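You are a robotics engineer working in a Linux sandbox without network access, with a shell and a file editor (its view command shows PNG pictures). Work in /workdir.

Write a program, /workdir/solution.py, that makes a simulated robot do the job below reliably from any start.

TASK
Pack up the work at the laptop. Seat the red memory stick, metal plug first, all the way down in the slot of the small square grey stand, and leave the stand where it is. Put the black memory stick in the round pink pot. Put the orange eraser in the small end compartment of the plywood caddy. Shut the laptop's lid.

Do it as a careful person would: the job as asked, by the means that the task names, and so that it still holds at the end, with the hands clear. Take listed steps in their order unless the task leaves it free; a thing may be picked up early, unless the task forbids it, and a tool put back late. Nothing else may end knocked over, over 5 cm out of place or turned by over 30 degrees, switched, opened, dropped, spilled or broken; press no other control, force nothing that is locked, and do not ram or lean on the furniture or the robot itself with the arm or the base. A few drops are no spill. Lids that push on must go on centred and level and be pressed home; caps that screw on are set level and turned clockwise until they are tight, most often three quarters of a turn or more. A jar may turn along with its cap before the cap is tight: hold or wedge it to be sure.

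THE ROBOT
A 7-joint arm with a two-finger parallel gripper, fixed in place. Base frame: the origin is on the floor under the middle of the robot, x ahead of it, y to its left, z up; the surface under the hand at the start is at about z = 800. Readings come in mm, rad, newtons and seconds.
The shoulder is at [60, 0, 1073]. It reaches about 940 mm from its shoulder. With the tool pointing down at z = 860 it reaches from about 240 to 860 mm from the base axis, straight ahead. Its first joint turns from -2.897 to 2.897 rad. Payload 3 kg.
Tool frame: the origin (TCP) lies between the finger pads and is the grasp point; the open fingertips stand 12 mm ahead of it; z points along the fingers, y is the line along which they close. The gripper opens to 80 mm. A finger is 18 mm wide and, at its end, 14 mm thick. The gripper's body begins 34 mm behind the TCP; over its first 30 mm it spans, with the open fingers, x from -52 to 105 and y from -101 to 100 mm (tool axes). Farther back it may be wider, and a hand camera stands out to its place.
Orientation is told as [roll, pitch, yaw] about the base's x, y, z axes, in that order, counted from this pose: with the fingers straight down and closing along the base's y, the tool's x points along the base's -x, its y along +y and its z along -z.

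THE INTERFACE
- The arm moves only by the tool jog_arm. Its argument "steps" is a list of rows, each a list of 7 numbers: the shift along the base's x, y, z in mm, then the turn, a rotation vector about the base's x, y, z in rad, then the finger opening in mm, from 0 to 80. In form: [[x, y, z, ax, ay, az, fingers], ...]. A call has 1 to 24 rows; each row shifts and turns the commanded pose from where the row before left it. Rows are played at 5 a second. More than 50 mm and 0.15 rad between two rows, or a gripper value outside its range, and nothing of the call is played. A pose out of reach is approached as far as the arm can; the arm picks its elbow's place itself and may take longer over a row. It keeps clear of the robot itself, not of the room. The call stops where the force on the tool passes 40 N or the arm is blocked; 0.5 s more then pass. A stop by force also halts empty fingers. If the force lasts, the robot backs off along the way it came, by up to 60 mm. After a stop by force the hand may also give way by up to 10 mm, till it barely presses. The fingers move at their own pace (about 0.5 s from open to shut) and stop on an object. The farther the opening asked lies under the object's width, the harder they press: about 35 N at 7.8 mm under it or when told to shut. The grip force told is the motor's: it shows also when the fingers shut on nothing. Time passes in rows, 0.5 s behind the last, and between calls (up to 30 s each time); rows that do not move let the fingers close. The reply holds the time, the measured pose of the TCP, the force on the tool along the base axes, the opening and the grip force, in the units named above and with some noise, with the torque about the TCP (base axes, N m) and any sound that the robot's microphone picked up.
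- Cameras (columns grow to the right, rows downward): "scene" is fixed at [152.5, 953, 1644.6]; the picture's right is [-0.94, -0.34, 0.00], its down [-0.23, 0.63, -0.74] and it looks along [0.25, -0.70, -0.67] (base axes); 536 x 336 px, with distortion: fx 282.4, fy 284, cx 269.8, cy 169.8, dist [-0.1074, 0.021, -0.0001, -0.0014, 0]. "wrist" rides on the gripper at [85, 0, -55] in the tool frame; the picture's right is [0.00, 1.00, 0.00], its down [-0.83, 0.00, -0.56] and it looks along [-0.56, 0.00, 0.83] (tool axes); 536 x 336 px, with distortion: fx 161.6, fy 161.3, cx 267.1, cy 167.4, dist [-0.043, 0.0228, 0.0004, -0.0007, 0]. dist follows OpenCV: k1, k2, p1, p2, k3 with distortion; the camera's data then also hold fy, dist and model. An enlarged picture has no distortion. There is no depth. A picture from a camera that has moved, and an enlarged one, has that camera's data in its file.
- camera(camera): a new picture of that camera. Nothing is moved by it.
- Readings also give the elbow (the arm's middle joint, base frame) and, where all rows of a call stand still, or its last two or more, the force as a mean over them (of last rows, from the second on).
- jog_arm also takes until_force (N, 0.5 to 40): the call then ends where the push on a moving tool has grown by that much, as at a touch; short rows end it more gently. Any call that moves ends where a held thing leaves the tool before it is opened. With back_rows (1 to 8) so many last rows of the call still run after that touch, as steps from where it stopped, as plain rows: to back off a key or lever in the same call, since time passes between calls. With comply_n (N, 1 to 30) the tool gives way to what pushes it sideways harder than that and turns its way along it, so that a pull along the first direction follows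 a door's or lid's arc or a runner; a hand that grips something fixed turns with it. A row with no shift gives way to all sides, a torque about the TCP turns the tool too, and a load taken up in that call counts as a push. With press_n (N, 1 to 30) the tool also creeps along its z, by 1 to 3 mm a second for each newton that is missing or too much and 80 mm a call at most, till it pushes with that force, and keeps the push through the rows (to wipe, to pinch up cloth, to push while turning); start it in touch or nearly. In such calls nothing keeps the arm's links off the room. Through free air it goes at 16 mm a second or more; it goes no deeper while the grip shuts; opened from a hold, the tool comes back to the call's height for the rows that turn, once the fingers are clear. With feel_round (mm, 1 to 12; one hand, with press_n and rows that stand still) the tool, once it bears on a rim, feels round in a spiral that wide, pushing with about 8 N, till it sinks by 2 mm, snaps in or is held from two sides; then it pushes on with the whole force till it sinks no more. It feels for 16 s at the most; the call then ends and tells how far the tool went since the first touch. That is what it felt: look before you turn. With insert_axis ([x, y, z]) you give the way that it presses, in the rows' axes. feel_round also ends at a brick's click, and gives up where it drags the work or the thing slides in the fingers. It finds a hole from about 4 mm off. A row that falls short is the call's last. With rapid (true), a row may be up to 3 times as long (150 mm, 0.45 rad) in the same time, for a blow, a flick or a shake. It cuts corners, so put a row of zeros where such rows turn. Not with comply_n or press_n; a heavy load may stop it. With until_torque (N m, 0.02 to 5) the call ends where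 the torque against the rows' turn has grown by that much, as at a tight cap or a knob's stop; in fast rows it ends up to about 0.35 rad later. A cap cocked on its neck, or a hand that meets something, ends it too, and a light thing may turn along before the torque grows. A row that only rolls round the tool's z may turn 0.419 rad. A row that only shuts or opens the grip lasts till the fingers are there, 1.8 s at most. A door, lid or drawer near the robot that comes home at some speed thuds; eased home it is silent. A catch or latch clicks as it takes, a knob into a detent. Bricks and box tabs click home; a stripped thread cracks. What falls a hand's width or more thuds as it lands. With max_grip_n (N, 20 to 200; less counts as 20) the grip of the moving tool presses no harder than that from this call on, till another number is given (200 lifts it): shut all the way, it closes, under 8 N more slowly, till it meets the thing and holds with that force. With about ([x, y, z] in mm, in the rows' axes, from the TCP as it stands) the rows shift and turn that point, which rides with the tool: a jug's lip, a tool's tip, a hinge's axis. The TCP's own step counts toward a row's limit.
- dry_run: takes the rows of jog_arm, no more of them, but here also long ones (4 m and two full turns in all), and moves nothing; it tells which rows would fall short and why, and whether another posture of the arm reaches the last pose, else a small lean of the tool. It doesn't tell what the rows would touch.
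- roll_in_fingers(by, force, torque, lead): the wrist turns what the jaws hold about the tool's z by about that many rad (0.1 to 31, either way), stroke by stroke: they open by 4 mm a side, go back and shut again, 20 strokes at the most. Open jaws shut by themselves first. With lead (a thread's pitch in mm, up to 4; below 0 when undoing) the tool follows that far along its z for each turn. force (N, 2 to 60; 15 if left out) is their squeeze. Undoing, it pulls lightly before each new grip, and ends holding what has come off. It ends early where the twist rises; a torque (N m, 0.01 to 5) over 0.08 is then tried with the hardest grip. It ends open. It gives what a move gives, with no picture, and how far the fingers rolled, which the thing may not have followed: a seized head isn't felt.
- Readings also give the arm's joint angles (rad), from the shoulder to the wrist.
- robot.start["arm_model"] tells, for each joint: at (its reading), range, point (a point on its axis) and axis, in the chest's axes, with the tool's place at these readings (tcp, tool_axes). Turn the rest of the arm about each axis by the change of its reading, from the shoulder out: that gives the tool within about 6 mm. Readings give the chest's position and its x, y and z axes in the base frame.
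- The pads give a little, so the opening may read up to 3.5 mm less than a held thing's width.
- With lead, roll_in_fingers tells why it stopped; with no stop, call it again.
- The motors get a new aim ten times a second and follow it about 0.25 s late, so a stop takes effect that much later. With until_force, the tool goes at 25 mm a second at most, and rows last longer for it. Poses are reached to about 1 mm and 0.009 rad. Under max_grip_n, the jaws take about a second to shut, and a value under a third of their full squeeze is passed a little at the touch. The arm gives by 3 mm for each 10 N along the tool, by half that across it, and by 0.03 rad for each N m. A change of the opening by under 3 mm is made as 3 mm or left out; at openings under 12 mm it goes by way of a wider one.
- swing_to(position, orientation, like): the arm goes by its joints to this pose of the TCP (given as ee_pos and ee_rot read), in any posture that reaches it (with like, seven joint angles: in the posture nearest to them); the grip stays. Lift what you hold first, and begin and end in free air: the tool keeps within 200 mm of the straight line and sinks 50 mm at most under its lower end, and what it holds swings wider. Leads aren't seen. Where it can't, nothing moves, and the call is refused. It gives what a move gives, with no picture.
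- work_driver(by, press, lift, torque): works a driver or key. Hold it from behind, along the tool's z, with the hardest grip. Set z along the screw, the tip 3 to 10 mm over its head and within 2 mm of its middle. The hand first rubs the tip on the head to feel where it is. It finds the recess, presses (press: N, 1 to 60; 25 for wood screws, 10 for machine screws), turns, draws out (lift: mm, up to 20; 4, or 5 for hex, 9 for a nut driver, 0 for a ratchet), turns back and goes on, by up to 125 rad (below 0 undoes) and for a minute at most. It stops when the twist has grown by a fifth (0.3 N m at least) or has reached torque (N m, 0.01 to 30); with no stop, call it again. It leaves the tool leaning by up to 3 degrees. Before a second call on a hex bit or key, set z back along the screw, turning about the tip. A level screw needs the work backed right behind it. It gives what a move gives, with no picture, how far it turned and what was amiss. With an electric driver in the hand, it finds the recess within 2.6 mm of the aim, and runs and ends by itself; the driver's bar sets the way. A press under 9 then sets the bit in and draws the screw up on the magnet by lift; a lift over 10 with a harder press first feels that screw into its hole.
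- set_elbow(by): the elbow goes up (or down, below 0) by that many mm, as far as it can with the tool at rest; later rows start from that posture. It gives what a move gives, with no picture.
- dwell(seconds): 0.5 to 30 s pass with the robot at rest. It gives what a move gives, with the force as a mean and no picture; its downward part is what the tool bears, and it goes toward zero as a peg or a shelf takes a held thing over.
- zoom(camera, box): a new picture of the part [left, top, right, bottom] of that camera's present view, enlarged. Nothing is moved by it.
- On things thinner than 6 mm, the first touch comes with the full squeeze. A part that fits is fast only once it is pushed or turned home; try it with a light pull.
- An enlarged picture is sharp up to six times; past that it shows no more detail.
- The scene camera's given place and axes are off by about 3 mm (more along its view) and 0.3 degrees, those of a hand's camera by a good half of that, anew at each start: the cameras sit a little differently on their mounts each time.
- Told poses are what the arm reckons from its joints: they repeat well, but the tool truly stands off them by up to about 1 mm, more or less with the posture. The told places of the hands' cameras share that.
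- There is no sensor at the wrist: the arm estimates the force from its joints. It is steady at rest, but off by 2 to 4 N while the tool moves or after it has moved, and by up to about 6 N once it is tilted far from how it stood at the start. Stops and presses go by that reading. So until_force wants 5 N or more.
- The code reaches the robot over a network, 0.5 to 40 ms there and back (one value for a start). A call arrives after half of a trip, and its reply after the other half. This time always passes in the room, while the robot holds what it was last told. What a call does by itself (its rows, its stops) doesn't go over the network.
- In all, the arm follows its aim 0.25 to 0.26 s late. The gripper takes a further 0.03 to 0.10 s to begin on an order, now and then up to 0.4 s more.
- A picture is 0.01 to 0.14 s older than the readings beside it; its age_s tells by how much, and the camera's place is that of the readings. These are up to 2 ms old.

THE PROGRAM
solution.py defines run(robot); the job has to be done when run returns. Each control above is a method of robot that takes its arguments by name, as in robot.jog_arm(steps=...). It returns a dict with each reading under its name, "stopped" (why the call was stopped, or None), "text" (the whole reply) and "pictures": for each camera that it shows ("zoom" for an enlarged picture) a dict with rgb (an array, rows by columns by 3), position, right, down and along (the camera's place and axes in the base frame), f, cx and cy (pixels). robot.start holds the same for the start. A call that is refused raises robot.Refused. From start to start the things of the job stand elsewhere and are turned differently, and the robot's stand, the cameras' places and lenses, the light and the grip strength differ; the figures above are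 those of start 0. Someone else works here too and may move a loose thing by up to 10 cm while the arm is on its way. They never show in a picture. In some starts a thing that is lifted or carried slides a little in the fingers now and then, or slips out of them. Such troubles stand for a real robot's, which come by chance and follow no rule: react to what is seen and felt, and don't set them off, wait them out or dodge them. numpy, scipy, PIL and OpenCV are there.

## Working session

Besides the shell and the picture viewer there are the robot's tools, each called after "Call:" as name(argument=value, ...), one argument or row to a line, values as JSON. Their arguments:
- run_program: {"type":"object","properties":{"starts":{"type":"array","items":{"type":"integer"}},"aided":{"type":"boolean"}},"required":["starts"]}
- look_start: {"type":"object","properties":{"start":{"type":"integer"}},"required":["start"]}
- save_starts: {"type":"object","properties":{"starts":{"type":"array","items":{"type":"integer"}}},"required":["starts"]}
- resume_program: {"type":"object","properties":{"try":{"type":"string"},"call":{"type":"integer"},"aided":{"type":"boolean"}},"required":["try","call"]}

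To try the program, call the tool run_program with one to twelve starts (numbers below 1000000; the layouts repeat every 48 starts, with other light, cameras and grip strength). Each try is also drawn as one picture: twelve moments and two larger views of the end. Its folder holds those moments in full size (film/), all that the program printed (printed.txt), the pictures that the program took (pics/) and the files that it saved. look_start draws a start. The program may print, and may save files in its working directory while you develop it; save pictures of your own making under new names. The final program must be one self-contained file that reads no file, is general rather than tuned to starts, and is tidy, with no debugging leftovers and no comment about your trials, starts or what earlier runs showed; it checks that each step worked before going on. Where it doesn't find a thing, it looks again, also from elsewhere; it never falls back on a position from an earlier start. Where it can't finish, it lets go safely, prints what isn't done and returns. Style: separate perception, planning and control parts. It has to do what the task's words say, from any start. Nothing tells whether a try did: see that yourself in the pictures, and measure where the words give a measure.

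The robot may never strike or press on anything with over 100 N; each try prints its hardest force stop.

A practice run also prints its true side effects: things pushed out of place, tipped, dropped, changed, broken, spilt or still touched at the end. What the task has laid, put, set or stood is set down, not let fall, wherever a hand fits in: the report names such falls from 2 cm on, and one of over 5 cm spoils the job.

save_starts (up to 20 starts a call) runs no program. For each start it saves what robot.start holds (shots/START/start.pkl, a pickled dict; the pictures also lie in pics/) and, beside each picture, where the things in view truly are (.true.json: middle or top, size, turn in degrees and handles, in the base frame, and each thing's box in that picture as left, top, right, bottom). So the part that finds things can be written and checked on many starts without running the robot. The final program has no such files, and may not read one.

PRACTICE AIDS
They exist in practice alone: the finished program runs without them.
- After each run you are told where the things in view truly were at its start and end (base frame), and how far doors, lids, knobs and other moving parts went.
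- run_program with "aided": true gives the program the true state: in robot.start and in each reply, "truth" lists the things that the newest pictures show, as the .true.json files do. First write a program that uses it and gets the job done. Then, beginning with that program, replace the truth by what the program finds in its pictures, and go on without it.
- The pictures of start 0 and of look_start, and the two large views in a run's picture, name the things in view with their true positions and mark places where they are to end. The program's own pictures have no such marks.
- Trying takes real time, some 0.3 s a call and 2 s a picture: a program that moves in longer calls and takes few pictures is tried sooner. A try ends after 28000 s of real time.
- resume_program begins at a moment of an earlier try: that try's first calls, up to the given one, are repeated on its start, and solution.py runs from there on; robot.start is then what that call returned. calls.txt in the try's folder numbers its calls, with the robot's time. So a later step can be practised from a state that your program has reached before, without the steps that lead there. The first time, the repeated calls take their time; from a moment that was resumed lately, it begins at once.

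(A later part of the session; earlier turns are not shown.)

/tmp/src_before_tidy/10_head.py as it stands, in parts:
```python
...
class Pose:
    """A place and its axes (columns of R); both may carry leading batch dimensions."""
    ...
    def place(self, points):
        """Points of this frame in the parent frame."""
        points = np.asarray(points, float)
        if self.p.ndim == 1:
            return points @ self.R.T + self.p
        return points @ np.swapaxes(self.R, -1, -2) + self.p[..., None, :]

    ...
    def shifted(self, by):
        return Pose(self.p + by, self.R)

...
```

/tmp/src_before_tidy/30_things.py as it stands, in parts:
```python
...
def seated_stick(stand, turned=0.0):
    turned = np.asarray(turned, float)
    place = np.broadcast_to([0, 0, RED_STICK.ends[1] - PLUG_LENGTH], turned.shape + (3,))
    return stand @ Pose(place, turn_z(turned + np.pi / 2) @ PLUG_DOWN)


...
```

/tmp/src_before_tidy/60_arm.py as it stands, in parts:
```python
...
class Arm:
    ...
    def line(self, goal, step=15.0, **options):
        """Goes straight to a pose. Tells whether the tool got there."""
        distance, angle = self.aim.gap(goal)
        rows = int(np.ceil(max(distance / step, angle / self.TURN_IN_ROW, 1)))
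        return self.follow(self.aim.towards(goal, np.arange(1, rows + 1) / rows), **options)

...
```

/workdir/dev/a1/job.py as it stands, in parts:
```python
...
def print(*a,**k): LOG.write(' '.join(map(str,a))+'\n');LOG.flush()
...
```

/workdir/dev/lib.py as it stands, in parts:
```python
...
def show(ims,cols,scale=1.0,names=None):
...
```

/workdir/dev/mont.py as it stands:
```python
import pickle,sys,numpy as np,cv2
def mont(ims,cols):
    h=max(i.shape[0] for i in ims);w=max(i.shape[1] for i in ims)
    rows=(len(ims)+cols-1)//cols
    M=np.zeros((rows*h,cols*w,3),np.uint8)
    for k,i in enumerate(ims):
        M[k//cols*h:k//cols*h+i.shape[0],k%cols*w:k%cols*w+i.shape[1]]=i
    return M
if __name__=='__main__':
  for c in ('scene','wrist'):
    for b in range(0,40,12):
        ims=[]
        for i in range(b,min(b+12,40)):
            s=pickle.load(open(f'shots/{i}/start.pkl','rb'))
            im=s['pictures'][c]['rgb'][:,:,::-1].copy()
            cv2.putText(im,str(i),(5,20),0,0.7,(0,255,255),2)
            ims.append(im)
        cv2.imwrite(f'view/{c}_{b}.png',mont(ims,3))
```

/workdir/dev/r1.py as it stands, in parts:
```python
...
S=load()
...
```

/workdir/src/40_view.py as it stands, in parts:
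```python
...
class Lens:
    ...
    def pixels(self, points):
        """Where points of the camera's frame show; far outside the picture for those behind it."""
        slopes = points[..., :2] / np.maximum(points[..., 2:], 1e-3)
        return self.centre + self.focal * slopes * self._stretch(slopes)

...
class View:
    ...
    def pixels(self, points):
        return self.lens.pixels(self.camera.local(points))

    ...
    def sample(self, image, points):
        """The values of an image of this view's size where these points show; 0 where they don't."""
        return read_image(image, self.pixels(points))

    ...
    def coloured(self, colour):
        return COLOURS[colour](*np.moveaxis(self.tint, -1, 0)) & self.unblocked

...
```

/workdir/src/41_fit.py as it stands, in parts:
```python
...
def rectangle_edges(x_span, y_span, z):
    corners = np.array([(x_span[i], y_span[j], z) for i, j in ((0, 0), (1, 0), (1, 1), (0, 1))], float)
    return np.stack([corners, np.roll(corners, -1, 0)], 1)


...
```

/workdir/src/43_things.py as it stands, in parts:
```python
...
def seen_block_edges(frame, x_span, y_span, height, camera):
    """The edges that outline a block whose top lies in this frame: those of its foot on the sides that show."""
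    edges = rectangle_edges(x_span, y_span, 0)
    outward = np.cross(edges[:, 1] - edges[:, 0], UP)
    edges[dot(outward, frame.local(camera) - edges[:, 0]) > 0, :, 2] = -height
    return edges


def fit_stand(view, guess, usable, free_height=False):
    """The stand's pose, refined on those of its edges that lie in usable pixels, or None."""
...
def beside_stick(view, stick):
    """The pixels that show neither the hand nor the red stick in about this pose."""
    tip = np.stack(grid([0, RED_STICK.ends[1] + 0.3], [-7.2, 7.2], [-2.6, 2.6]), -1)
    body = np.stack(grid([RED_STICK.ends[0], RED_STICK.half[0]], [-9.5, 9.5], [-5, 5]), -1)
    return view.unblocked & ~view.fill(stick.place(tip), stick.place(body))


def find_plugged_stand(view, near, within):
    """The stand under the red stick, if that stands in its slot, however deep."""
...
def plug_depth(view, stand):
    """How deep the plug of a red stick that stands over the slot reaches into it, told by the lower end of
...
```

Call:
run_program(
  starts=[0,75,61,64,38,11,74,78,81,83,85,87],
  aided=true,
)

```text
start 0: the program ran to its end; ended at 282 s after 187 calls; force stops 0; side effects: none; picture: runs/038_start0/film.png
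truly, at the start (base frame, mm): red memory stick middle [346.0, 310.0, 804.0], turned -90.0 degrees; memory stick stand middle [351.0, 156.0, 808.0], turned 12.0 degrees; memory stick middle [326.0, 430.0, 804.0], turned -90.0 degrees; printed pot middle [307.0, 589.0, 822.0], turned -47.0 degrees; eraser middle [664.0, 174.0, 806.0], turned 13.0 degrees; plywood caddy middle [838.0, 163.0, 833.0], turned -88.0 degrees; laptop lid middle [581.0, -87.0, 919.0], turned to 100.0 degrees (shut 0.0, open 125.0); laptop middle [454.0, -87.0, 805.0], turned -90.0 degrees
truly, at the end (base frame, mm): red memory stick middle [352.0, 158.0, 830.0], turned -168.0 degrees; memory stick stand middle [351.0, 158.0, 808.0], turned 12.0 degrees; memory stick middle [299.0, 591.0, 826.0], turned -117.0 degrees; printed pot middle [305.0, 589.0, 822.0], turned -47.0 degrees; eraser middle [826.0, 48.0, 810.0], turned 92.0 degrees; plywood caddy middle [838.0, 163.0, 833.0], turned -88.0 degrees; laptop lid middle [454.0, -87.0, 813.0], turned to -0.0 degrees (shut 0.0, open 125.0); laptop middle [454.0, -87.0, 805.0], turned -90.0 degrees
truly, parts that move: laptop lid turns from 0 (shut) to 125 (open) degrees: 100 at the start, -0 to 100 on the way, -0 at the end; pliers handle turns from 0 (shut) to 28 (open) degrees: 0 at the start, 0 to 0 on the way, 0 at the end
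done

start 75: the program ran to its end; ended at 260 s after 176 calls; force stops 0; side effects: none; picture: runs/038_start75/film.png
truly, at the start (base frame, mm): red memory stick middle [346.0, 410.0, 804.0], turned -90.0 degrees; memory stick stand middle [279.0, 225.0, 808.0], turned -122.0 degrees; memory stick middle [326.0, 530.0, 804.0], turned -90.0 degrees; printed pot middle [268.0, 660.0, 822.0], turned 93.0 degrees; eraser middle [673.0, 287.0, 806.0], turned -178.0 degrees; plywood caddy middle [811.0, 257.0, 833.0], turned -83.0 degrees; laptop lid middle [581.0, 13.0, 919.0], turned to 100.0 degrees (shut 0.0, open 125.0)
truly, at the end (base frame, mm): red memory stick middle [281.0, 224.0, 830.0], turned 58.0 degrees; memory stick stand middle [281.0, 224.0, 808.0], turned -122.0 degrees; memory stick middle [274.0, 656.0, 830.0], turned 162.0 degrees; printed pot middle [268.0, 660.0, 822.0], turned 92.0 degrees; eraser middle [811.0, 141.0, 810.0], turned 97.0 degrees; plywood caddy middle [811.0, 257.0, 833.0], turned -83.0 degrees; laptop lid middle [454.0, 13.0, 813.0], turned to -0.0 degrees (shut 0.0, open 125.0); laptop middle [454.0, 13.0, 805.0], turned -90.0 degrees
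truly, parts that move: laptop lid turns from 0 (shut) to 125 (open) degrees: 100 at the start, -0 to 100 on the way, -0 at the end; pliers handle turns from 0 (shut) to 28 (open) degrees: 0 at the start, 0 to 0 on the way, 0 at the end
done

start 61: the program ran to its end; ended at 319 s after 211 calls; force stops 1, the hardest at 40 N; side effects: none; picture: runs/038_start61/film.png
truly, at the start (base frame, mm): red memory stick middle [346.0, 210.0, 804.0], turned -90.0 degrees; memory stick stand middle [397.0, 117.0, 808.0], turned -149.0 degrees; memory stick middle [326.0, 330.0, 804.0], turned -90.0 degrees; printed pot middle [289.0, 392.0, 822.0], turned -177.0 degrees; eraser middle [777.0, -6.0, 806.0], turned -73.0 degrees; plywood caddy middle [873.0, 200.0, 833.0], turned -90.0 degrees; laptop lid middle [581.0, -186.0, 919.0], turned to 100.0 degrees (shut 0.0, open 125.0)
truly, at the end (base frame, mm): red memory stick middle [399.0, 117.0, 830.0], turned -149.0 degrees; memory stick stand middle [398.0, 117.0, 808.0], turned -149.0 degrees; memory stick middle [280.0, 384.0, 829.0], turned -19.0 degrees; printed pot middle [288.0, 390.0, 822.0], turned -177.0 degrees; eraser middle [861.0, 95.0, 834.0], turned -107.0 degrees; plywood caddy middle [874.0, 200.0, 833.0], turned -90.0 degrees; laptop lid middle [454.0, -186.0, 813.0], turned to -0.0 degrees (shut 0.0, open 125.0); laptop middle [454.0, -186.0, 805.0], turned -90.0 degrees
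truly, parts that move: laptop lid turns from 0 (shut) to 125 (open) degrees: 100 at the start, -0 to 100 on the way, -0 at the end; pliers handle turns from 0 (shut) to 28 (open) degrees: 0 at the start, 0 to 0 on the way, 0 at the end
done

start 64: the program ran to its end; ended at 285 s after 188 calls; force stops 0; side effects: none; picture: runs/038_start64/film.png
truly, at the start (base frame, mm): red memory stick middle [396.0, 260.0, 804.0], turned -90.0 degrees; memory stick stand middle [424.0, 92.0, 808.0], turned 32.0 degrees; memory stick middle [376.0, 380.0, 804.0], turned -90.0 degrees; printed pot middle [400.0, 535.0, 822.0], turned 135.0 degrees; eraser middle [717.0, 69.0, 806.0], turned 159.0 degrees; plywood caddy middle [890.0, 183.0, 833.0], turned -87.0 degrees; laptop lid middle [631.0, -137.0, 919.0], turned to 100.0 degrees (shut 0.0, open 125.0); laptop middle [504.0, -137.0, 805.0], turned -90.0 degrees
truly, at the end (base frame, mm): red memory stick middle [425.0, 91.0, 835.0], turned 31.0 degrees; memory stick stand middle [425.0, 90.0, 808.0], turned 31.0 degrees; memory stick middle [398.0, 545.0, 829.0], turned -153.0 degrees; printed pot middle [400.0, 535.0, 822.0], turned 135.0 degrees; eraser middle [875.0, 68.0, 823.0], turned -101.0 degrees; plywood caddy middle [890.0, 183.0, 833.0], turned -87.0 degrees; laptop lid middle [504.0, -137.0, 813.0], turned to -0.0 degrees (shut 0.0, open 125.0); laptop middle [504.0, -137.0, 805.0], turned -90.0 degrees
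truly, parts that move: laptop lid turns from 0 (shut) to 125 (open) degrees: 100 at the start, -0 to 100 on the way, -0 at the end; pliers handle turns from 0 (shut) to 28 (open) degrees: 0 at the start, 0 to 0 on the way, 0 at the end
done

start 38: the program ran to its end; ended at 273 s after 182 calls; force stops 0; side effects: none; picture: runs/038_start38/film.png
truly, at the start (base frame, mm): red memory stick middle [96.0, 464.0, 804.0], turned -45.0 degrees; memory stick stand middle [175.0, 274.0, 808.0], turned 52.0 degrees; memory stick middle [-3.0, 535.0, 804.0], turned -45.0 degrees; printed pot middle [7.0, 427.0, 822.0], turned -177.0 degrees; eraser middle [452.0, 598.0, 806.0], turned 39.0 degrees; plywood caddy middle [445.0, 832.0, 833.0], turned -44.0 degrees; laptop lid middle [543.0, 350.0, 919.0], turned to 100.0 degrees (shut 0.0, open 125.0); laptop middle [453.0, 260.0, 805.0], turned -45.0 degrees
truly, at the end (base frame, mm): red memory stick middle [174.0, 276.0, 830.0], turned 52.0 degrees; memory stick stand middle [174.0, 275.0, 808.0], turned 52.0 degrees; memory stick middle [4.0, 425.0, 822.0], turned -21.0 degrees; printed pot middle [5.0, 427.0, 822.0], turned -178.0 degrees; eraser middle [519.0, 744.0, 824.0], turned -63.0 degrees; plywood caddy middle [445.0, 832.0, 833.0], turned -44.0 degrees; laptop lid middle [453.0, 260.0, 813.0], turned to -0.0 degrees (shut 0.0, open 125.0); laptop middle [453.0, 260.0, 805.0], turned -45.0 degrees
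truly, parts that move: laptop lid turns from 0 (shut) to 125 (open) degrees: 100 at the start, -0 to 100 on the way, -0 at the end; pliers handle turns from 0 (shut) to 28 (open) degrees: 0 at the start, 0 to 0 on the way, 0 at the end
done

start 11: the program ran to its end; ended at 332 s after 200 calls; force stops 0; side effects: none; picture: runs/038_start11/film.png
truly, at the start (base frame, mm): red memory stick middle [346.0, 10.0, 804.0], turned -90.0 degrees; memory stick stand middle [293.0, -173.0, 808.0], turned -77.0 degrees; memory stick middle [326.0, 130.0, 804.0], turned -90.0 degrees; printed pot middle [329.0, 424.0, 822.0], turned -108.0 degrees; eraser middle [518.0, -167.0, 806.0], turned 131.0 degrees; plywood caddy middle [789.0, -199.0, 833.0], turned -2.0 degrees; laptop lid middle [581.0, -386.0, 919.0], turned to 100.0 degrees (shut 0.0, open 125.0)
truly, at the end (base frame, mm): red memory stick middle [295.0, -173.0, 830.0], turned -77.0 degrees; memory stick stand middle [295.0, -173.0, 808.0], turned -78.0 degrees; printed pot middle [331.0, 422.0, 822.0], turned -108.0 degrees; eraser middle [918.0, -188.0, 835.0], turned -170.0 degrees; plywood caddy middle [789.0, -199.0, 833.0], turned -2.0 degrees; laptop lid middle [454.0, -386.0, 813.0], turned to -0.0 degrees (shut 0.0, open 125.0); laptop middle [454.0, -386.0, 805.0], turned -90.0 degrees
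truly, parts that move: laptop lid turns from 0 (shut) to 125 (open) degrees: 100 at the start, -0 to 100 on the way, -0 at the end; pliers handle turns from 0 (shut) to 28 (open) degrees: 0 at the start, 0 to 0 on the way, 0 at the end
done

start 74: the program ran to its end; ended at 332 s after 222 calls; force stops 0; side effects: none; picture: runs/038_start74/film.png
truly, at the start (base frame, mm): red memory stick middle [396.0, 260.0, 804.0], turned -90.0 degrees; memory stick stand middle [490.0, 81.0, 808.0], turned -172.0 degrees; memory stick middle [376.0, 380.0, 804.0], turned -90.0 degrees; printed pot middle [326.0, 649.0, 822.0], turned 11.0 degrees; eraser middle [716.0, 96.0, 806.0], turned 18.0 degrees; plywood caddy middle [891.0, 249.0, 833.0], turned -99.0 degrees; laptop lid middle [631.0, -137.0, 919.0], turned to 100.0 degrees (shut 0.0, open 125.0)
truly, at the end (base frame, mm): red memory stick middle [492.0, 81.0, 830.0], turned 8.0 degrees; memory stick stand middle [491.0, 81.0, 808.0], turned -172.0 degrees; memory stick middle [323.0, 662.0, 829.0], turned -112.0 degrees; printed pot middle [325.0, 650.0, 822.0], turned 11.0 degrees; eraser middle [857.0, 138.0, 810.0], turned -98.0 degrees; plywood caddy middle [891.0, 249.0, 833.0], turned -99.0 degrees; laptop lid middle [504.0, -137.0, 813.0], turned to -0.0 degrees (shut 0.0, open 125.0); laptop middle [504.0, -137.0, 805.0], turned -90.0 degrees
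truly, parts that move: laptop lid turns from 0 (shut) to 125 (open) degrees: 100 at the start, -0 to 100 on the way, -0 at the end; pliers handle turns from 0 (shut) to 28 (open) degrees: 0 at the start, 0 to 0 on the way, 0 at the end; spray cleaner trigger turns from 0 (shut) to 20 (open) degrees: -0 at the start, -0 to -0 on the way, -0 at the end
done

start 78: the program ran to its end; ended at 313 s after 199 calls; force stops 0; side effects: eraser was let fall 3 cm into its place; picture: runs/038_start78/film.png
truly, at the start (base frame, mm): red memory stick middle [396.0, -40.0, 804.0], turned -90.0 degrees; memory stick stand middle [318.0, -17.0, 808.0], turned 157.0 degrees; memory stick middle [376.0, 80.0, 804.0], turned -90.0 degrees; printed pot middle [488.0, 41.0, 822.0], turned -34.0 degrees; eraser middle [812.0, -218.0, 806.0], turned -104.0 degrees; plywood caddy middle [923.0, -50.0, 833.0], turned -90.0 degrees; laptop lid middle [631.0, -437.0, 919.0], turned to 100.0 degrees (shut 0.0, open 125.0); sponge middle [610.0, 180.0, 816.0]; used print sheet middle [668.0, 375.0, 801.0], turned -90.0 degrees
truly, at the end (base frame, mm): red memory stick middle [318.0, -14.0, 830.0], turned -23.0 degrees; memory stick stand middle [318.0, -14.0, 808.0], turned 157.0 degrees; memory stick middle [482.0, 51.0, 828.0], turned -147.0 degrees; printed pot middle [487.0, 43.0, 822.0], turned -34.0 degrees; eraser middle [926.0, -164.0, 810.0], turned -139.0 degrees; plywood caddy middle [923.0, -50.0, 833.0], turned -90.0 degrees; laptop lid middle [504.0, -437.0, 813.0], turned to -0.0 degrees (shut 0.0, open 125.0); laptop middle [504.0, -437.0, 805.0], turned -90.0 degrees
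truly, parts that move: laptop lid turns from 0 (shut) to 125 (open) degrees: 100 at the start, -0 to 100 on the way, -0 at the end; pliers handle turns from 0 (shut) to 28 (open) degrees: 0 at the start, 0 to 0 on the way, 0 at the end
done

start 81: the program ran to its end; ended at 238 s after 154 calls; force stops 0; side effects: none; picture: runs/038_start81/film.png
truly, at the start (base frame, mm): red memory stick middle [237.0, 323.0, 804.0], turned -45.0 degrees; memory stick stand middle [252.0, 200.0, 808.0], turned -174.0 degrees; memory stick middle [138.0, 393.0, 804.0], turned -45.0 degrees; printed pot middle [271.0, 400.0, 822.0], turned 27.0 degrees; eraser middle [526.0, 423.0, 806.0], turned -37.0 degrees; plywood caddy middle [616.0, 639.0, 833.0], turned 151.0 degrees; laptop lid middle [684.0, 209.0, 919.0], turned to 100.0 degrees (shut 0.0, open 125.0); clean print sheet middle [384.0, 533.0, 801.0], turned -45.0 degrees
truly, at the end (base frame, mm): red memory stick middle [251.0, 202.0, 830.0], turned 6.0 degrees; memory stick stand middle [251.0, 202.0, 808.0], turned -174.0 degrees; memory stick middle [258.0, 397.0, 829.0], turned -85.0 degrees; printed pot middle [269.0, 399.0, 822.0], turned 28.0 degrees; eraser middle [509.0, 680.0, 810.0], turned -28.0 degrees; plywood caddy middle [616.0, 639.0, 833.0], turned 151.0 degrees; laptop lid middle [594.0, 119.0, 813.0], turned to -0.0 degrees (shut 0.0, open 125.0); laptop middle [594.0, 119.0, 805.0], turned -45.0 degrees
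truly, parts that move: laptop lid turns from 0 (shut) to 125 (open) degrees: 100 at the start, -0 to 100 on the way, -0 at the end; pliers handle turns from 0 (shut) to 28 (open) degrees: 0 at the start, 0 to 0 on the way, 0 at the end
done

start 83: the program ran to its end; ended at 280 s after 187 calls; force stops 0; side effects: none; picture: runs/038_start83/film.png
truly, at the start (base frame, mm): red memory stick middle [344.0, 217.0, 804.0], turned -45.0 degrees; memory stick stand middle [522.0, 229.0, 808.0], turned -26.0 degrees; memory stick middle [245.0, 287.0, 804.0], turned -45.0 degrees; printed pot middle [334.0, 357.0, 822.0], turned 80.0 degrees; eraser middle [627.0, 254.0, 806.0], turned -128.0 degrees; plywood caddy middle [685.0, 561.0, 833.0], turned -64.0 degrees; laptop lid middle [790.0, 103.0, 919.0], turned to 100.0 degrees (shut 0.0, open 125.0)
truly, at the end (base frame, mm): red memory stick middle [523.0, 230.0, 830.0], turned -26.0 degrees; memory stick stand middle [523.0, 230.0, 808.0], turned -26.0 degrees; printed pot middle [333.0, 357.0, 822.0], turned 80.0 degrees; eraser middle [717.0, 450.0, 810.0], turned -62.0 degrees; plywood caddy middle [685.0, 561.0, 833.0], turned -64.0 degrees; laptop lid middle [701.0, 13.0, 813.0], turned to -0.0 degrees (shut 0.0, open 125.0); laptop middle [701.0, 13.0, 805.0], turned -45.0 degrees
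truly, parts that move: laptop lid turns from 0 (shut) to 125 (open) degrees: 100 at the start, -0 to 100 on the way, -0 at the end; pliers handle turns from 0 (shut) to 28 (open) degrees: 0 at the start, 0 to 0 on the way, 0 at the end
done

start 85: the program ran to its end; ended at 250 s after 163 calls; force stops 0; side effects: none; picture: runs/038_start85/film.png
truly, at the start (base frame, mm): red memory stick middle [238.0, 322.0, 804.0], turned -45.0 degrees; memory stick stand middle [368.0, 170.0, 808.0], turned 148.0 degrees; memory stick middle [139.0, 393.0, 804.0], turned -45.0 degrees; printed pot middle [44.0, 460.0, 822.0], turned 109.0 degrees; eraser middle [315.0, 316.0, 806.0], turned 7.0 degrees; plywood caddy middle [618.0, 614.0, 833.0], turned -55.0 degrees; laptop lid middle [684.0, 209.0, 919.0], turned to 100.0 degrees (shut 0.0, open 125.0); laptop middle [595.0, 119.0, 805.0], turned -45.0 degrees; small pliers middle [595.0, 548.0, 860.0], turned -55.0 degrees; pliers handle middle [582.0, 566.0, 876.0], turned to 0.0 degrees (shut 0.0, open 28.0)
truly, at the end (base frame, mm): red memory stick middle [369.0, 172.0, 830.0], turned 148.0 degrees; memory stick stand middle [369.0, 172.0, 808.0], turned 148.0 degrees; memory stick middle [54.0, 453.0, 829.0], turned 39.0 degrees; printed pot middle [45.0, 459.0, 822.0], turned 110.0 degrees; eraser middle [672.0, 513.0, 810.0], turned 125.0 degrees; plywood caddy middle [618.0, 614.0, 833.0], turned -55.0 degrees; laptop lid middle [594.0, 119.0, 813.0], turned to -0.0 degrees (shut 0.0, open 125.0); laptop middle [594.0, 119.0, 805.0], turned -45.0 degrees
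truly, parts that move: laptop lid turns from 0 (shut) to 125 (open) degrees: 100 at the start, -0 to 100 on the way, -0 at the end; pliers handle turns from 0 (shut) to 28 (open) degrees: 0 at the start, 0 to 0 on the way, 0 at the end
done

start 87: the program ran to its end; ended at 359 s after 256 calls; force stops 0; side effects: eraser was let fall 3 cm into its place; picture: runs/038_start87/film.png
truly, at the start (base frame, mm): red memory stick middle [379.0, 181.0, 804.0], turned -45.0 degrees; memory stick stand middle [406.0, 69.0, 808.0], turned -45.0 degrees; memory stick middle [280.0, 252.0, 804.0], turned -45.0 degrees; printed pot middle [213.0, 291.0, 822.0], turned -180.0 degrees; eraser middle [584.0, 208.0, 806.0], turned 19.0 degrees; plywood caddy middle [773.0, 490.0, 833.0], turned 135.0 degrees; laptop lid middle [826.0, 67.0, 919.0], turned to 100.0 degrees (shut 0.0, open 125.0); laptop middle [736.0, -22.0, 805.0], turned -45.0 degrees
truly, at the end (base frame, mm): red memory stick middle [409.0, 69.0, 830.0], turned 136.0 degrees; memory stick stand middle [408.0, 70.0, 808.0], turned -45.0 degrees; memory stick middle [221.0, 239.0, 804.0], turned 96.0 degrees; printed pot middle [213.0, 291.0, 822.0], turned -180.0 degrees; eraser middle [690.0, 562.0, 810.0], turned -174.0 degrees; plywood caddy middle [773.0, 490.0, 833.0], turned 135.0 degrees; laptop lid middle [736.0, -22.0, 813.0], turned to -0.0 degrees (shut 0.0, open 125.0); laptop middle [736.0, -22.0, 805.0], turned -45.0 degrees
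truly, parts that move: laptop lid turns from 0 (shut) to 125 (open) degrees: 100 at the start, -0 to 100 on the way, -0 at the end; pliers handle turns from 0 (shut) to 28 (open) degrees: 0 at the start, 0 to 0 on the way, 0 at the end
["the black stick is not in the pot: the hand can't get at the black stick"]
```

```bash
cd /workdir && python3 dev/sum.py 038 8; echo; sed -n '9,40p' runs/038_start64/log.txt | cut -c1-220; echo; sed -n '18,80p' runs/038_start87/log.txt | cut -c1-200
```

```text
== 038_start0 tries 1 [282|187] END [] cpu 34.78
   [181|125] STOP jog_arm stopped in row 3: the held thing left the tool; the commanded pose is now the measured one [1.9, 0.8, -0.7] [0.32, 0.54, -0.05, 2.26, -0.06, -0.1, 
   [181|125] put_eraser NOWAY the eraser slipped out of the fingers 
   [186|130] plan_eraser_into_caddy NOWAY the hand has no room
   [186|130] plan_relocation cost 0+1 gaps 23 39 mid z 11
   [193|135] v037_confirms_eraser DOUBT
   [193|135] put_eraser NOWAY the eraser has been moved 
   [200|141] plan_eraser_into_caddy NOWAY the hand has no room
   [200|141] plan_relocation cost 0+1 gaps 23 39 mid z 11
== 038_start11 tries 1 [332|200] END [] cpu 55.28
   [54|41] plan_red_upright NOWAY the hand has no room
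   [54|41] plan_relocation cost 2+1 gaps 35 35 mid z 4
   [148|104] plan_black_into_pot NOWAY the hand has no room
   [148|104] plan_relocation cost 2+1 gaps 45 45 mid z 4
   [214|144] plan_eraser_into_caddy cost 1+22 gaps 16 4 mid z 54
   [214|144] plan_relocation cost 0+1 gaps 28 20 mid z 6
   [259|167] plan_eraser_into_caddy cost 0+24 gaps 11 3 mid z 55
== 038_start38 tries 1 [273|182] END [] cpu 31.47
   [57|46] plan_red_upright NOWAY the hand has no room
   [57|46] plan_relocation cost 0+1 gaps 17 36 mid z 4
   [204|144] v036_confirms_eraser DOUBT
   [204|144] put_eraser NOWAY the eraser has been moved 
   [222|155] v039_confirms_eraser DOUBT
== 038_start61 tries 1 [319|211] END [] cpu 36.35
   [53|43] plan_red_upright NOWAY the hand has no room
   [53|43] plan_relocation cost 0+1 gaps 32 41 mid z 4
   [147|108] plan_black_into_pot NOWAY the hand has no room
   [147|108] plan_relocation cost 2+1 gaps 13 45 mid z 4
   [216|152] MOVED eraser [777.0, -6.0, 806.0] [843.0, -52.0, 806.0]
   [218|154] v039_confirms_eraser DOUBT
   [218|154] put_eraser NOWAY the eraser has been moved 
   [222|158] v041_inspect_eraser NONE
== 038_start64 tries 1 [285|188] END [] cpu 30.7
   [117|87] pushed 7.8 None
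   [162|120] plan_eraser_into_caddy NOWAY the hand has no room
   [162|120] plan_relocation cost 3+2 gaps 9 47 mid z 6
   [214|150] STOP jog_arm stopped in row 3: the held thing left the tool; the commanded pose is now the measured one [-0.7, 0.7, 0.1] [0.54, 0.61, -0.11, 1.88, 0.08, 1.39, -
   [214|150] put_eraser NOWAY the eraser slipped out of the fingers 
== 038_start74 tries 1 [332|222] END [] cpu 35.72
   [65|49] STOP jog_arm stopped in row 3: the held thing left the tool; the commanded pose is now the measured one [0.1, -0.2, -3.1] [1.32, 0.24, -0.51, 2.65, -2.11, 0.56, -
   [65|49] seat_red_stick NOWAY the red stick slipped out of the fingers 
   [202|138] v036_confirms_eraser DOUBT
   [202|138] put_eraser NOWAY the eraser has been moved 
   [219|149] v039_confirms_eraser DOUBT
   [229|155] STOP swing_to the held thing left the tool; the commanded pose is now the measured one [1.0, 0.4, 0.9] [0.1, 0.95, 0.05, 0.94, 0.06, 1.62, -2.5] [0.09, 0.9, 0.0
   [229|155] heard thud
   [229|155] put_eraser NOWAY the eraser slipped out of the fingers 
== 038_start75 tries 1 [260|176] END [] cpu 35.54
   [139|100] put_black_stick NOWAY the black stick slipped out of the fingers 
   [140|101] STOP swing_to the held thing left the tool; the commanded pose is now the measured one [-0.8, 1.0, -2.3] [1.11, 0.42, 0.02, 2.09, -0.02, 0.63, 1.14] [1.11, 0.42
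   [143|106] v032_inspect_black err [-2.2, -1.4, 0.0] 93.5
   [149|109] v033_confirms_black DOUBT
   [149|109] put_black_stick NOWAY the black stick has been moved 
   [153|113] v035_inspect_black err [-2.7, -1.5, 0.0] 93.9
   [158|115] v036_confirms_black DOUBT
   [192|139] v041_confirms_eraser DOUBT
== 038_start78 tries 1 [313|199] END [] cpu 37.81
   [198|133] plan_eraser_into_caddy NOWAY the arm can't reach it
   [198|133] plan_relocation cost 1+2 gaps 9 47 mid z 6
   [238|155] MOVED eraser [496.0, -185.0, 806.0] [496.0, -240.0, 806.0]
   [238|156] v037_confirms_eraser DOUBT
   [238|156] put_eraser NOWAY the eraser has been moved 
   [248|163] v039_inspect_eraser NONE
== 038_start81 tries 1 [238|154] END [] cpu 24.68
== 038_start83 tries 1 [280|187] END [] cpu 32.4
   [99|73] STOP swing_to the held thing left the tool; the commanded pose is now the measured one [-0.1, 0.9, 1.3] [0.84, -0.06, -0.41, 2.71, -0.06, 0.49, -1.48] [0.83, 0.05
   [99|73] seat_red_stick NOWAY the red stick slipped out of the fingers 
   [101|75] v024_inspect_red NONE
   [102|78] v026_inspect_red err [-2.1, -2.2, 0.0] 179.5
== 038_start85 tries 1 [250|163] END [] cpu 27.21
   [129|92] plan_black_into_pot NOWAY the hand has no room
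   [129|92] plan_relocation cost 2+1 gaps 16 16 mid z 4
== 038_start87 tries 1 FAILED
   [126|93] plan_black_into_pot NOWAY the hand has no room
   [126|93] plan_relocation cost 2+1 gaps 13 16 mid z 4
   [158|115] put_black_stick NOWAY the black stick slipped out of the fingers 
   [159|116] STOP swing_to the held thing left the tool; the commanded pose is now the measured one [-1.3, 0.9, 0.8] [0.64, 0.05, 0.05, 2.68, 0.0, 0.42, -1.29] [0.64, 0.05, 
   [178|131] STOP swing_to the held thing left the tool; the commanded pose is now the measured one [-4.4, 6.5, -2.7] [0.87, 0.26, -0.15, 2.1, 0.0, 1.86, -0.34] [0.96, 0.39,
   [178|131] heard thud
   [178|131] put_black_stick NOWAY the black stick slipped out of the fingers 
   [191|147] v044_inspect_black NONE
   ... 35

[44|39] v018_inspect_red err [0.2, -0.1, 0.0] -0.2
[48|41] v019_inspect_red err [0.7, -0.6, 0.0] -0.1
[48|41] plan_red_upright cost 1+4 gaps 9 7 mid z 25
[73|56] let go red stick [0.03, 0.53, 0.5]
[85|64] v021_inspect_red err [-0.6, -1.0, 0.0] 0.0
[86|66] v022_inspect_stand err [-0.2, -0.5, -0.0] -0.4
[86|66] plan_red_into_stand cost 0+0 gaps 48 55 mid z 29
[101|77] v025_lean_in_ [1.85, -12.68] 0.28 z 857.6 lag [0.13, -0.08]
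[111|84] lean_in [-1, -1, 0] sank 2.8
[111|84] entered 2.8 lag [-0.98, 0.97]
[117|87] pushed 7.8 None
[117|87] let go red stick [4.44, -3.73, 4.8]
[123|91] v026_depth_seen_ 14.0
[123|91] seat_red_stick DONE
[126|93] v027_inspect_pot err [0.1, -0.6, 0.0] 0.0
[128|95] v028_inspect_black err [1.4, -0.5, 0.0] -0.7
[128|95] plan_black_into_pot cost 0+5 gaps 32 14 mid z 41
[147|108] let go black stick [0.1, 0.38, 0.25]
[155|114] put_black_stick DONE
[159|117] v032_inspect_caddy err [-2.0, -0.5, 0.0] -0.5
[162|120] v033_inspect_eraser err [0.1, -0.2, 0.0] 0.5
[162|120] plan_eraser_into_caddy NOWAY the hand has no room
[162|120] plan_relocation cost 3+2 gaps 9 47 mid z 6
[188|134] let go eraser [0.42, 0.1, -0.5]
[195|139] v035_inspect_caddy err [-1.9, 0.1, 0.0] -0.2
[199|142] v036_inspect_eraser err [0.5, -1.1, 0.0] -0.4
[199|142] plan_eraser_into_caddy cost 0+10 gaps 16 9 mid z 37
[214|150] STOP jog_arm stopped in row 3: the held thing left the tool; the commanded pose is now the measured one [-0.7, 0.7, 0.1] [0.54, 0.61, -0.11, 1.88, 0.08, 1.39, -0.02] [0.54, 0.56, -0.11, 1.84, 0.08, 1.48, -0.01]
[214|150] put_eraser NOWAY the eraser slipped out of the fingers 
[219|154] v038_inspect_caddy err [-2.2, 0.0, 0.0] -0.4
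[223|157] v039_inspect_eraser err [0.3, -0.5, 0.0] 0.8
[223|157] plan_eraser_into_caddy cost 0+9 gaps 16 8 mid z 36

[113|83] entered 5.7 lag [-0.03, -1.44]
[115|84] heard snap
[115|84] pushed 10.9 None
[115|84] let go red stick [3.81, -0.03, 0.8]
[121|88] v026_depth_seen_ 11.5
[121|88] seat_red_stick DONE
[125|91] v027_inspect_pot err [-0.8, 0.1, 0.0] 0.0
[126|93] v028_inspect_black err [0.2, 1.1, 0.0] 0.6
[126|93] plan_black_into_pot NOWAY the hand has no room
[126|93] plan_relocation cost 2+1 gaps 13 16 mid z 4
[142|103] let go black stick [0.33, 0.02, -0.34]
[149|108] v030_inspect_pot err [-0.6, 0.3, 0.0] 0.0
[151|110] v031_inspect_black err [-0.8, 2.0, 0.0] -0.1
[151|110] plan_black_into_pot cost 0+5 gaps 46 14 mid z 41
[158|115] put_black_stick NOWAY the black stick slipped out of the fingers 
[159|116] STOP swing_to the held thing left the tool; the commanded pose is now the measured one [-1.3, 0.9, 0.8] [0.64, 0.05, 0.05, 2.68, 0.0, 0.42, -1.29] [0.64, 0.05, 0.05, 2.68, 0.0, 0.41, -1.29] 
[161|119] v034_inspect_pot err [-1.0, 0.2, 0.0] 0.0
[163|121] v035_inspect_black err [-0.9, 0.8, 0.0] 0.2
[163|121] plan_black_into_pot cost 0+5 gaps 46 14 mid z 41
[178|131] STOP swing_to the held thing left the tool; the commanded pose is now the measured one [-4.4, 6.5, -2.7] [0.87, 0.26, -0.15, 2.1, 0.0, 1.86, -0.34] [0.96, 0.39, -0.05, 2.05, 0.02, 1.93, -0.1
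[178|131] heard thud
[178|131] put_black_stick NOWAY the black stick slipped out of the fingers 
[181|135] v038_inspect_pot err [-0.7, 0.8, 0.0] 0.0
[183|139] v040_inspect_pot err [-0.6, 0.3, 0.0] 0.0
[188|143] v042_inspect_pot err [-0.3, 0.6, 0.0] 0.0
[189|145] v043_inspect_pot err [-0.3, 0.6, 0.0] 0.0
[191|147] v044_inspect_black NONE
[193|150] v046_inspect_black err [-4.3, -0.1, 0.0] -179.4
[193|150] plan_black_into_pot NOWAY the hand has no room
[193|150] plan_relocation NOWAY the hand can't get at the black stick
[193|150] put_black_stick NOWAY the hand can't get at the black stick 
[195|152] v047_inspect_pot err [-0.6, 0.1, 0.0] 0.0
[197|154] v048_inspect_black err [-4.2, -0.2, 0.0] -178.8
[197|154] plan_black_into_pot NOWAY the hand has no room
[197|154] plan_relocation NOWAY the hand can't get at the black stick
[197|154] put_black_stick NOWAY the hand can't get at the black stick 
[199|156] v049_inspect_pot err [-0.5, 0.3, 0.0] 0.0
[200|158] v050_inspect_black err [-4.2, -0.2, 0.0] -179.8
[200|158] plan_black_into_pot NOWAY the hand has no room
[200|158] plan_relocation NOWAY the hand can't get at the black stick
[200|158] put_black_stick NOWAY the hand can't get at the black stick 
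[203|160] v051_inspect_pot err [-0.5, 0.4, 0.0] 0.0
[204|162] v052_inspect_black err [-4.3, -0.1, 0.0] -179.3
[204|162] plan_black_into_pot NOWAY the hand has no room
[204|162] plan_relocation NOWAY the hand can't get at the black stick
[204|162] put_black_stick NOWAY the hand can't get at the black stick 
[206|164] v053_inspect_pot err [-0.5, 0.3, 0.0] 0.0
[208|166] v054_inspect_black err [-4.4, -0.1, 0.0] -178.7
[208|166] plan_black_into_pot NOWAY the hand has no room
[208|166] plan_relocation NOWAY the hand can't get at the black stick
[208|166] put_black_stick NOWAY the hand can't get at the black stick 
[214|170] v055_inspect_caddy err [-0.4, 2.0, 0.0] 0.0
[217|172] v056_inspect_eraser err [-0.5, 0.3, 0.0] 0.1
[217|172] plan_eraser_into_caddy cost 2+11 gaps 16 9 mid z 38
[234|181] STOP swing_to the held thing left the tool; the commanded pose is now the measured one [-2.7, -2.5, 0.9] [-0.48, 0.41, 0.76, 2.32, -2.57, 0.26, -0.82] [-0.48, 0.3, 0.76, 2.33, -2.5, 0.17, -0
[234|181] put_eraser NOWAY the eraser slipped out of the fingers 
[238|184] v058_inspect_caddy err [0.1, 1.8, 0.0] -0.0
[242|187] v059_inspect_eraser NONE
[243|190] v061_inspect_eraser err [-0.7, 0.8, 0.0] -1.2
[243|190] plan_eraser_into_caddy cost 0+10 gaps 16 8 mid z 38
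[266|199] STOP swing_to the held thing left the tool; the commanded pose is now the measured one [-1.2, -2.4, 1.8] [0.77, 0.62, -0.08, 1.67, -0.78, 0.84, 0.9] [0.86, 0.67, -0.1, 1.54, -0.75, 0.72, 1.5
[266|199] put_eraser NOWAY the eraser slipped out of the fingers 
[273|205] v064_inspect_caddy err [-0.0, 1.0, 0.0] -0.1
```

```bash
cd /workdir && cat dev/pv.py dev/r1.py && python3 dev/pv.py 2 1.3 runs/038_start64/v025*.pkl runs/038_start64/v026*.pkl runs/038_start87/v046*.pkl runs/038_start75/v032*.pkl
```

```text
import sys,cv2,pickle,os
sys.path.insert(0,'/workdir/dev')
from mont import mont
cols=int(sys.argv[1]); sc=float(sys.argv[2]);ims=[]
for f in sys.argv[3:]:
    i=pickle.load(open(f,'rb'))['pic']['rgb'][:,:,::-1].copy()
    i=cv2.resize(i,(int(536*sc),int(332*sc)),interpolation=cv2.INTER_CUBIC if sc>1 else cv2.INTER_AREA)
    cv2.putText(i,f.split('start')[-1][:-4],(3,12),0,.42,(255,0,255),1);ims.append(i)
cv2.imwrite('/workdir/view/a.png',mont(ims,cols))
import sys;sys.path.insert(0,'/workdir/dev')
from lib import *
import numpy as np,time
np.set_printoptions(suppress=True,precision=2,linewidth=200)
S=load()
def scene_at(r,pat):
    f=sorted(glob.glob(r+'/'+pat))[0]
    last=sample(S,f);views=[]
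    for g in sorted(glob.glob(r+'/v0[01]*sweep*'))[:8]:
        views.append(sample(S,g))
    d=pickle.load(open(sorted(glob.glob(r+'/v*inspect_red*'))[1],'rb'))
    sc=S.Scene()
    for n,(p,R) in d['poses'].items(): sc.put(n,S.Pose(p,R))
    sc.plan,sc.wall_fittings=S.map_bench(views,sc),S.map_wall(views,sc)
    sc.poses.clear()
    for n,(p,R) in last.d['poses'].items(): sc.put(n,S.Pose(p,R))
    return sc,last
if __name__=='__main__':
    sc,last=scene_at('/workdir/runs/031_start34','v103*')
    print({n:p.p for n,p in sc.poses.items()})
    near=np.array([0.66,0.37,0.02,2.34,-0.94,0.94,0.])
    t=S.plan_eraser_into_caddy(sc,near)
    del sc.poses['eraser']
    sp=S.Space(sc,21,t.load)
    print(t.pick.joints,t.place.joints,t.place.way_out,t.place.entry.p,t.place.tool.R[:,2])
    ends=np.array([t.pick.joints,t.place.joints])
    print(sp._transit_clearance(ends))
    q=ends[1:];tools=S.arm_frames(q)[0];hand=np.vstack([S.HAND_SPHERES,sp.fingers,sp.carried]);c=tools.place(hand[:,:3])
    print('solid',sp._solid_clearance(c,hand[:,3]),'arm',sp._arm_clearance(q),'boxes',sp.from_boxes(c,hand[:,3]),[ (sp._from_clutter(c,hand[:,3],*l),l[1]) for l in sp.plan.layers])
    R=sp._retreats(ends[1]);print(len(R),sp._transit_clearance(np.array(R)))
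    for w in (25,14,8):
        t0=time.time();print(w,sp._search_route(*ends,w),time.time()-t0)
```

View /workdir/view/a.png

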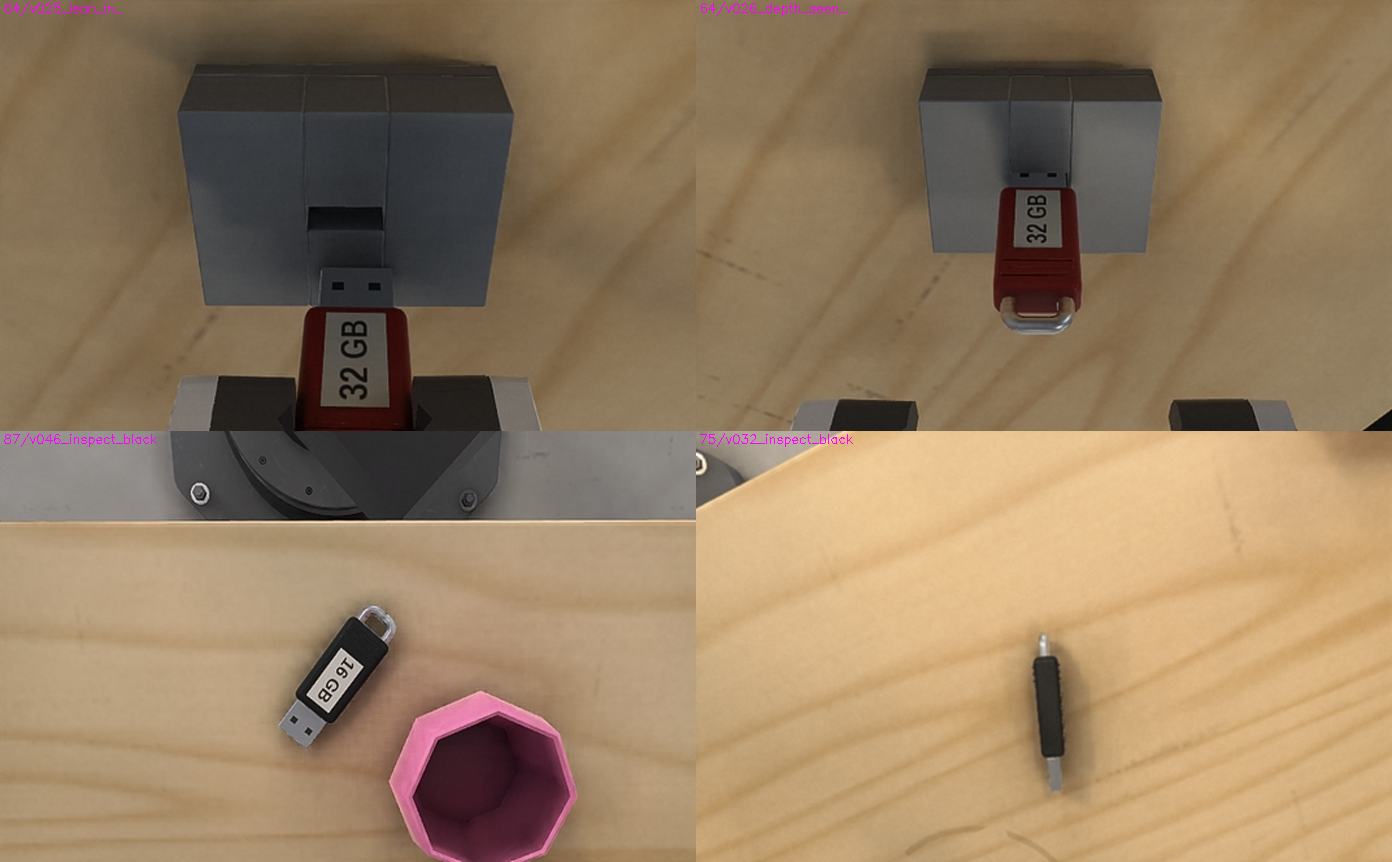

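```bash
cd /workdir && for f in runs/02[5-9]_*/log.txt runs/03[0-8]_*/log.txt; do awk -v f=$f '/pushed/{p=$3} /depth_seen/{d=d" "$3} /snap/{s="snap"} END{if(p!="")print f,p,s,d}' $f; done | awk '$2<10.6 || NF>4 || $NF>12 || $NF<10.6 || $3!="snap"' ; cat > dev/r5.py <<'EOF'
from r1 import *
f='/workdir/runs/038_start64/v026_depth_seen_.pkl'
V=sample(S,f);near=V.d['poses']['stand'][0];T=V.sc.poses['stand']
print('near',near,'true',T.p,np.degrees(T.yaw))
st=S.find_plugged_stand(V,near,30);print(st.p,np.degrees(st.yaw))
s2=S.fit_stand(V,st,S.beside_stick(V,S.seated_stick(st).shifted(5*S.UP)),free_height=True);print(s2.p,np.degrees(s2.yaw))
print(S.plug_depth(V,st),S.plug_depth(V,T),S.plug_depth(V,S.Pose(*V.d['poses']['stand'])))
import cv2
im=V.rgb.copy()
for s,c in((st,(0,255,0)),(s2,(0,255,255))):
    e=np.vstack([S.seen_block_edges(s,(-25,25),(-20,20),16,V.camera.p),S.rectangle_edges((-6.35,6.35),(-2.55,2.55),0)])
    for a,b in V.pixels(s.place(e)): cv2.line(im,tuple(a.round().astype(int).tolist()),tuple(b.round().astype(int).tolist()),c,1)
show([im,(V.coloured('red')[...,None]*np.uint8([255,0,0]))],2,1.3)
EOF
cd dev && python3 r5.py
```

```text
runs/031_start28/log.txt 11.4 snap  8.6 8.6 10.9 10.9 10.9 10.9
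runs/031_start34/log.txt 7.0 snap  6.3 6.2 11.4 11.7 11.2
runs/031_start35/log.txt 8.1 snap  11.9
runs/032_start34/log.txt 7.0 snap  6.2 6.2 11.4
runs/038_start61/log.txt 10.9 snap  13.9
runs/038_start64/log.txt 7.8   14.0
near [423.68  91.5  816.  ] true [425.  90. 816.] 31.0
[420.94  96.47 816.  ] -148.75001754036558
[420.79  96.66 815.53] -148.83485527911174
14.0 4.699999999999992 7.399999999999994
```

View /workdir/view/a.png

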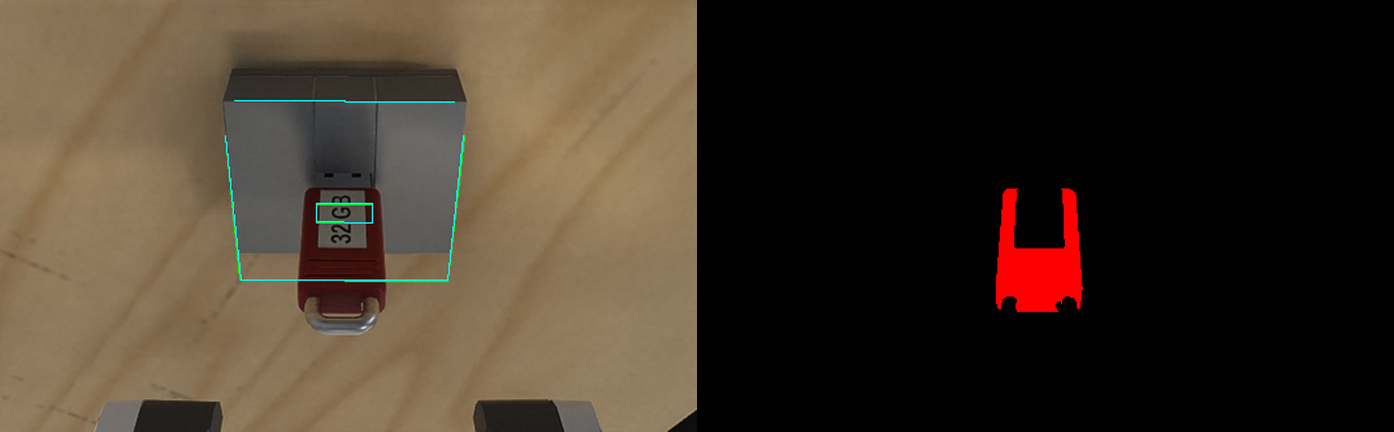

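```bash
cd /workdir && for r in 031_start28 031_start34 031_start35 032_start34 038_start61; do echo == $r; grep -E "entered|pushed|snap|depth_seen|seat_red|STOP.*limit" runs/$r/log.txt | cut -c1-140 | head -14; done; echo; cat runs/02[5-9]_*/log.txt runs/03[0-8]_*/log.txt | grep heard | awk '{$1="";print}' | sort | uniq -c; cat runs/02[5-9]_*/log.txt runs/03[0-8]_*/log.txt | grep pushed | awk '{print $3}' | sort -n | uniq -c | tr '\n' ';'
```

```text
== 031_start28
[112|84] entered 7.3 lag [-0.2, -0.08]
[115|85] pushed 11.4 None
[120|89] v026_depth_seen_ 8.6
[122|92] v027_depth_seen_ 8.6
[129|94] heard snap
[132|96] seat_red_stick NOWAY the red stick is not under the fingers 
[136|102] v030_depth_seen_ 10.9
[145|106] seat_red_stick NOWAY the red stick is not under the fingers 
[149|112] v033_depth_seen_ 10.9
[159|116] seat_red_stick NOWAY the red stick is not under the fingers 
[163|122] v036_depth_seen_ 10.9
[172|126] seat_red_stick NOWAY the red stick is not under the fingers 
[176|132] v039_depth_seen_ 10.9
[186|136] seat_red_stick NOWAY the red stick is not under the fingers 
== 031_start34
[124|85] seat_red_stick NOWAY the red stick slipped out of the fingers 
[195|134] seat_red_stick NOWAY the red stick slipped out of the fingers 
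[243|168] seat_red_stick NOWAY the red stick slipped out of the fingers 
[262|183] seat_red_stick NOWAY the red stick slipped out of the fingers 
[276|193] seat_red_stick NOWAY the red stick slipped out of the fingers 
[299|208] seat_red_stick NOWAY the red stick slipped out of the fingers 
[390|269] entered 3.8 lag [0.52, 0.23]
[396|272] pushed 7.0 None
[402|276] v062_depth_seen_ 6.3
[404|279] v063_depth_seen_ 6.2
[412|282] heard snap
[414|283] seat_red_stick NOWAY the red stick is not under the fingers 
[427|294] v066_depth_seen_ 11.4
[437|298] seat_red_stick NOWAY the red stick is not under the fingers 
== 031_start35
[74|54] seat_red_stick NOWAY the red stick slipped out of the fingers 
[129|90] seat_red_stick NOWAY the red stick slipped out of the fingers 
[151|106] seat_red_stick NOWAY the red stick slipped out of the fingers 
[225|160] entered 2.2 lag [0.15, -0.18]
[231|162] heard snap
[231|163] pushed 8.1 None
[237|167] v041_depth_seen_ 11.9
[237|167] seat_red_stick DONE
== 032_start34
[102|75] seat_red_stick NOWAY the red stick slipped out of the fingers 
[167|122] entered 4.0 lag [-0.08, 0.53]
[173|125] pushed 7.0 None
[179|129] v033_depth_seen_ 6.2
[181|132] v034_depth_seen_ 6.2
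[189|135] heard snap
[191|137] v035_depth_seen_ 11.4
[191|137] seat_red_stick DONE
== 038_start61
[133|98] entered 3.6 lag [-0.51, 0.01]
[138|100] heard snap
[138|100] pushed 10.9 None
[144|104] v028_depth_seen_ 13.9
[144|104] seat_red_stick DONE
[315|208] STOP jog_arm stopped in row 13: the force on the tool passed its limit at 40 N (the readings are from after the stop); the  [1.3, 

     59  heard snap
      9  heard thud
      2 7.0;      1 7.8;      1 8.1;      2 10.6;      2 10.7;      2 10.8;     11 10.9;      8 11.0;     12 11.1;     12 11.2;      3 11.3;      4 11.4;
```

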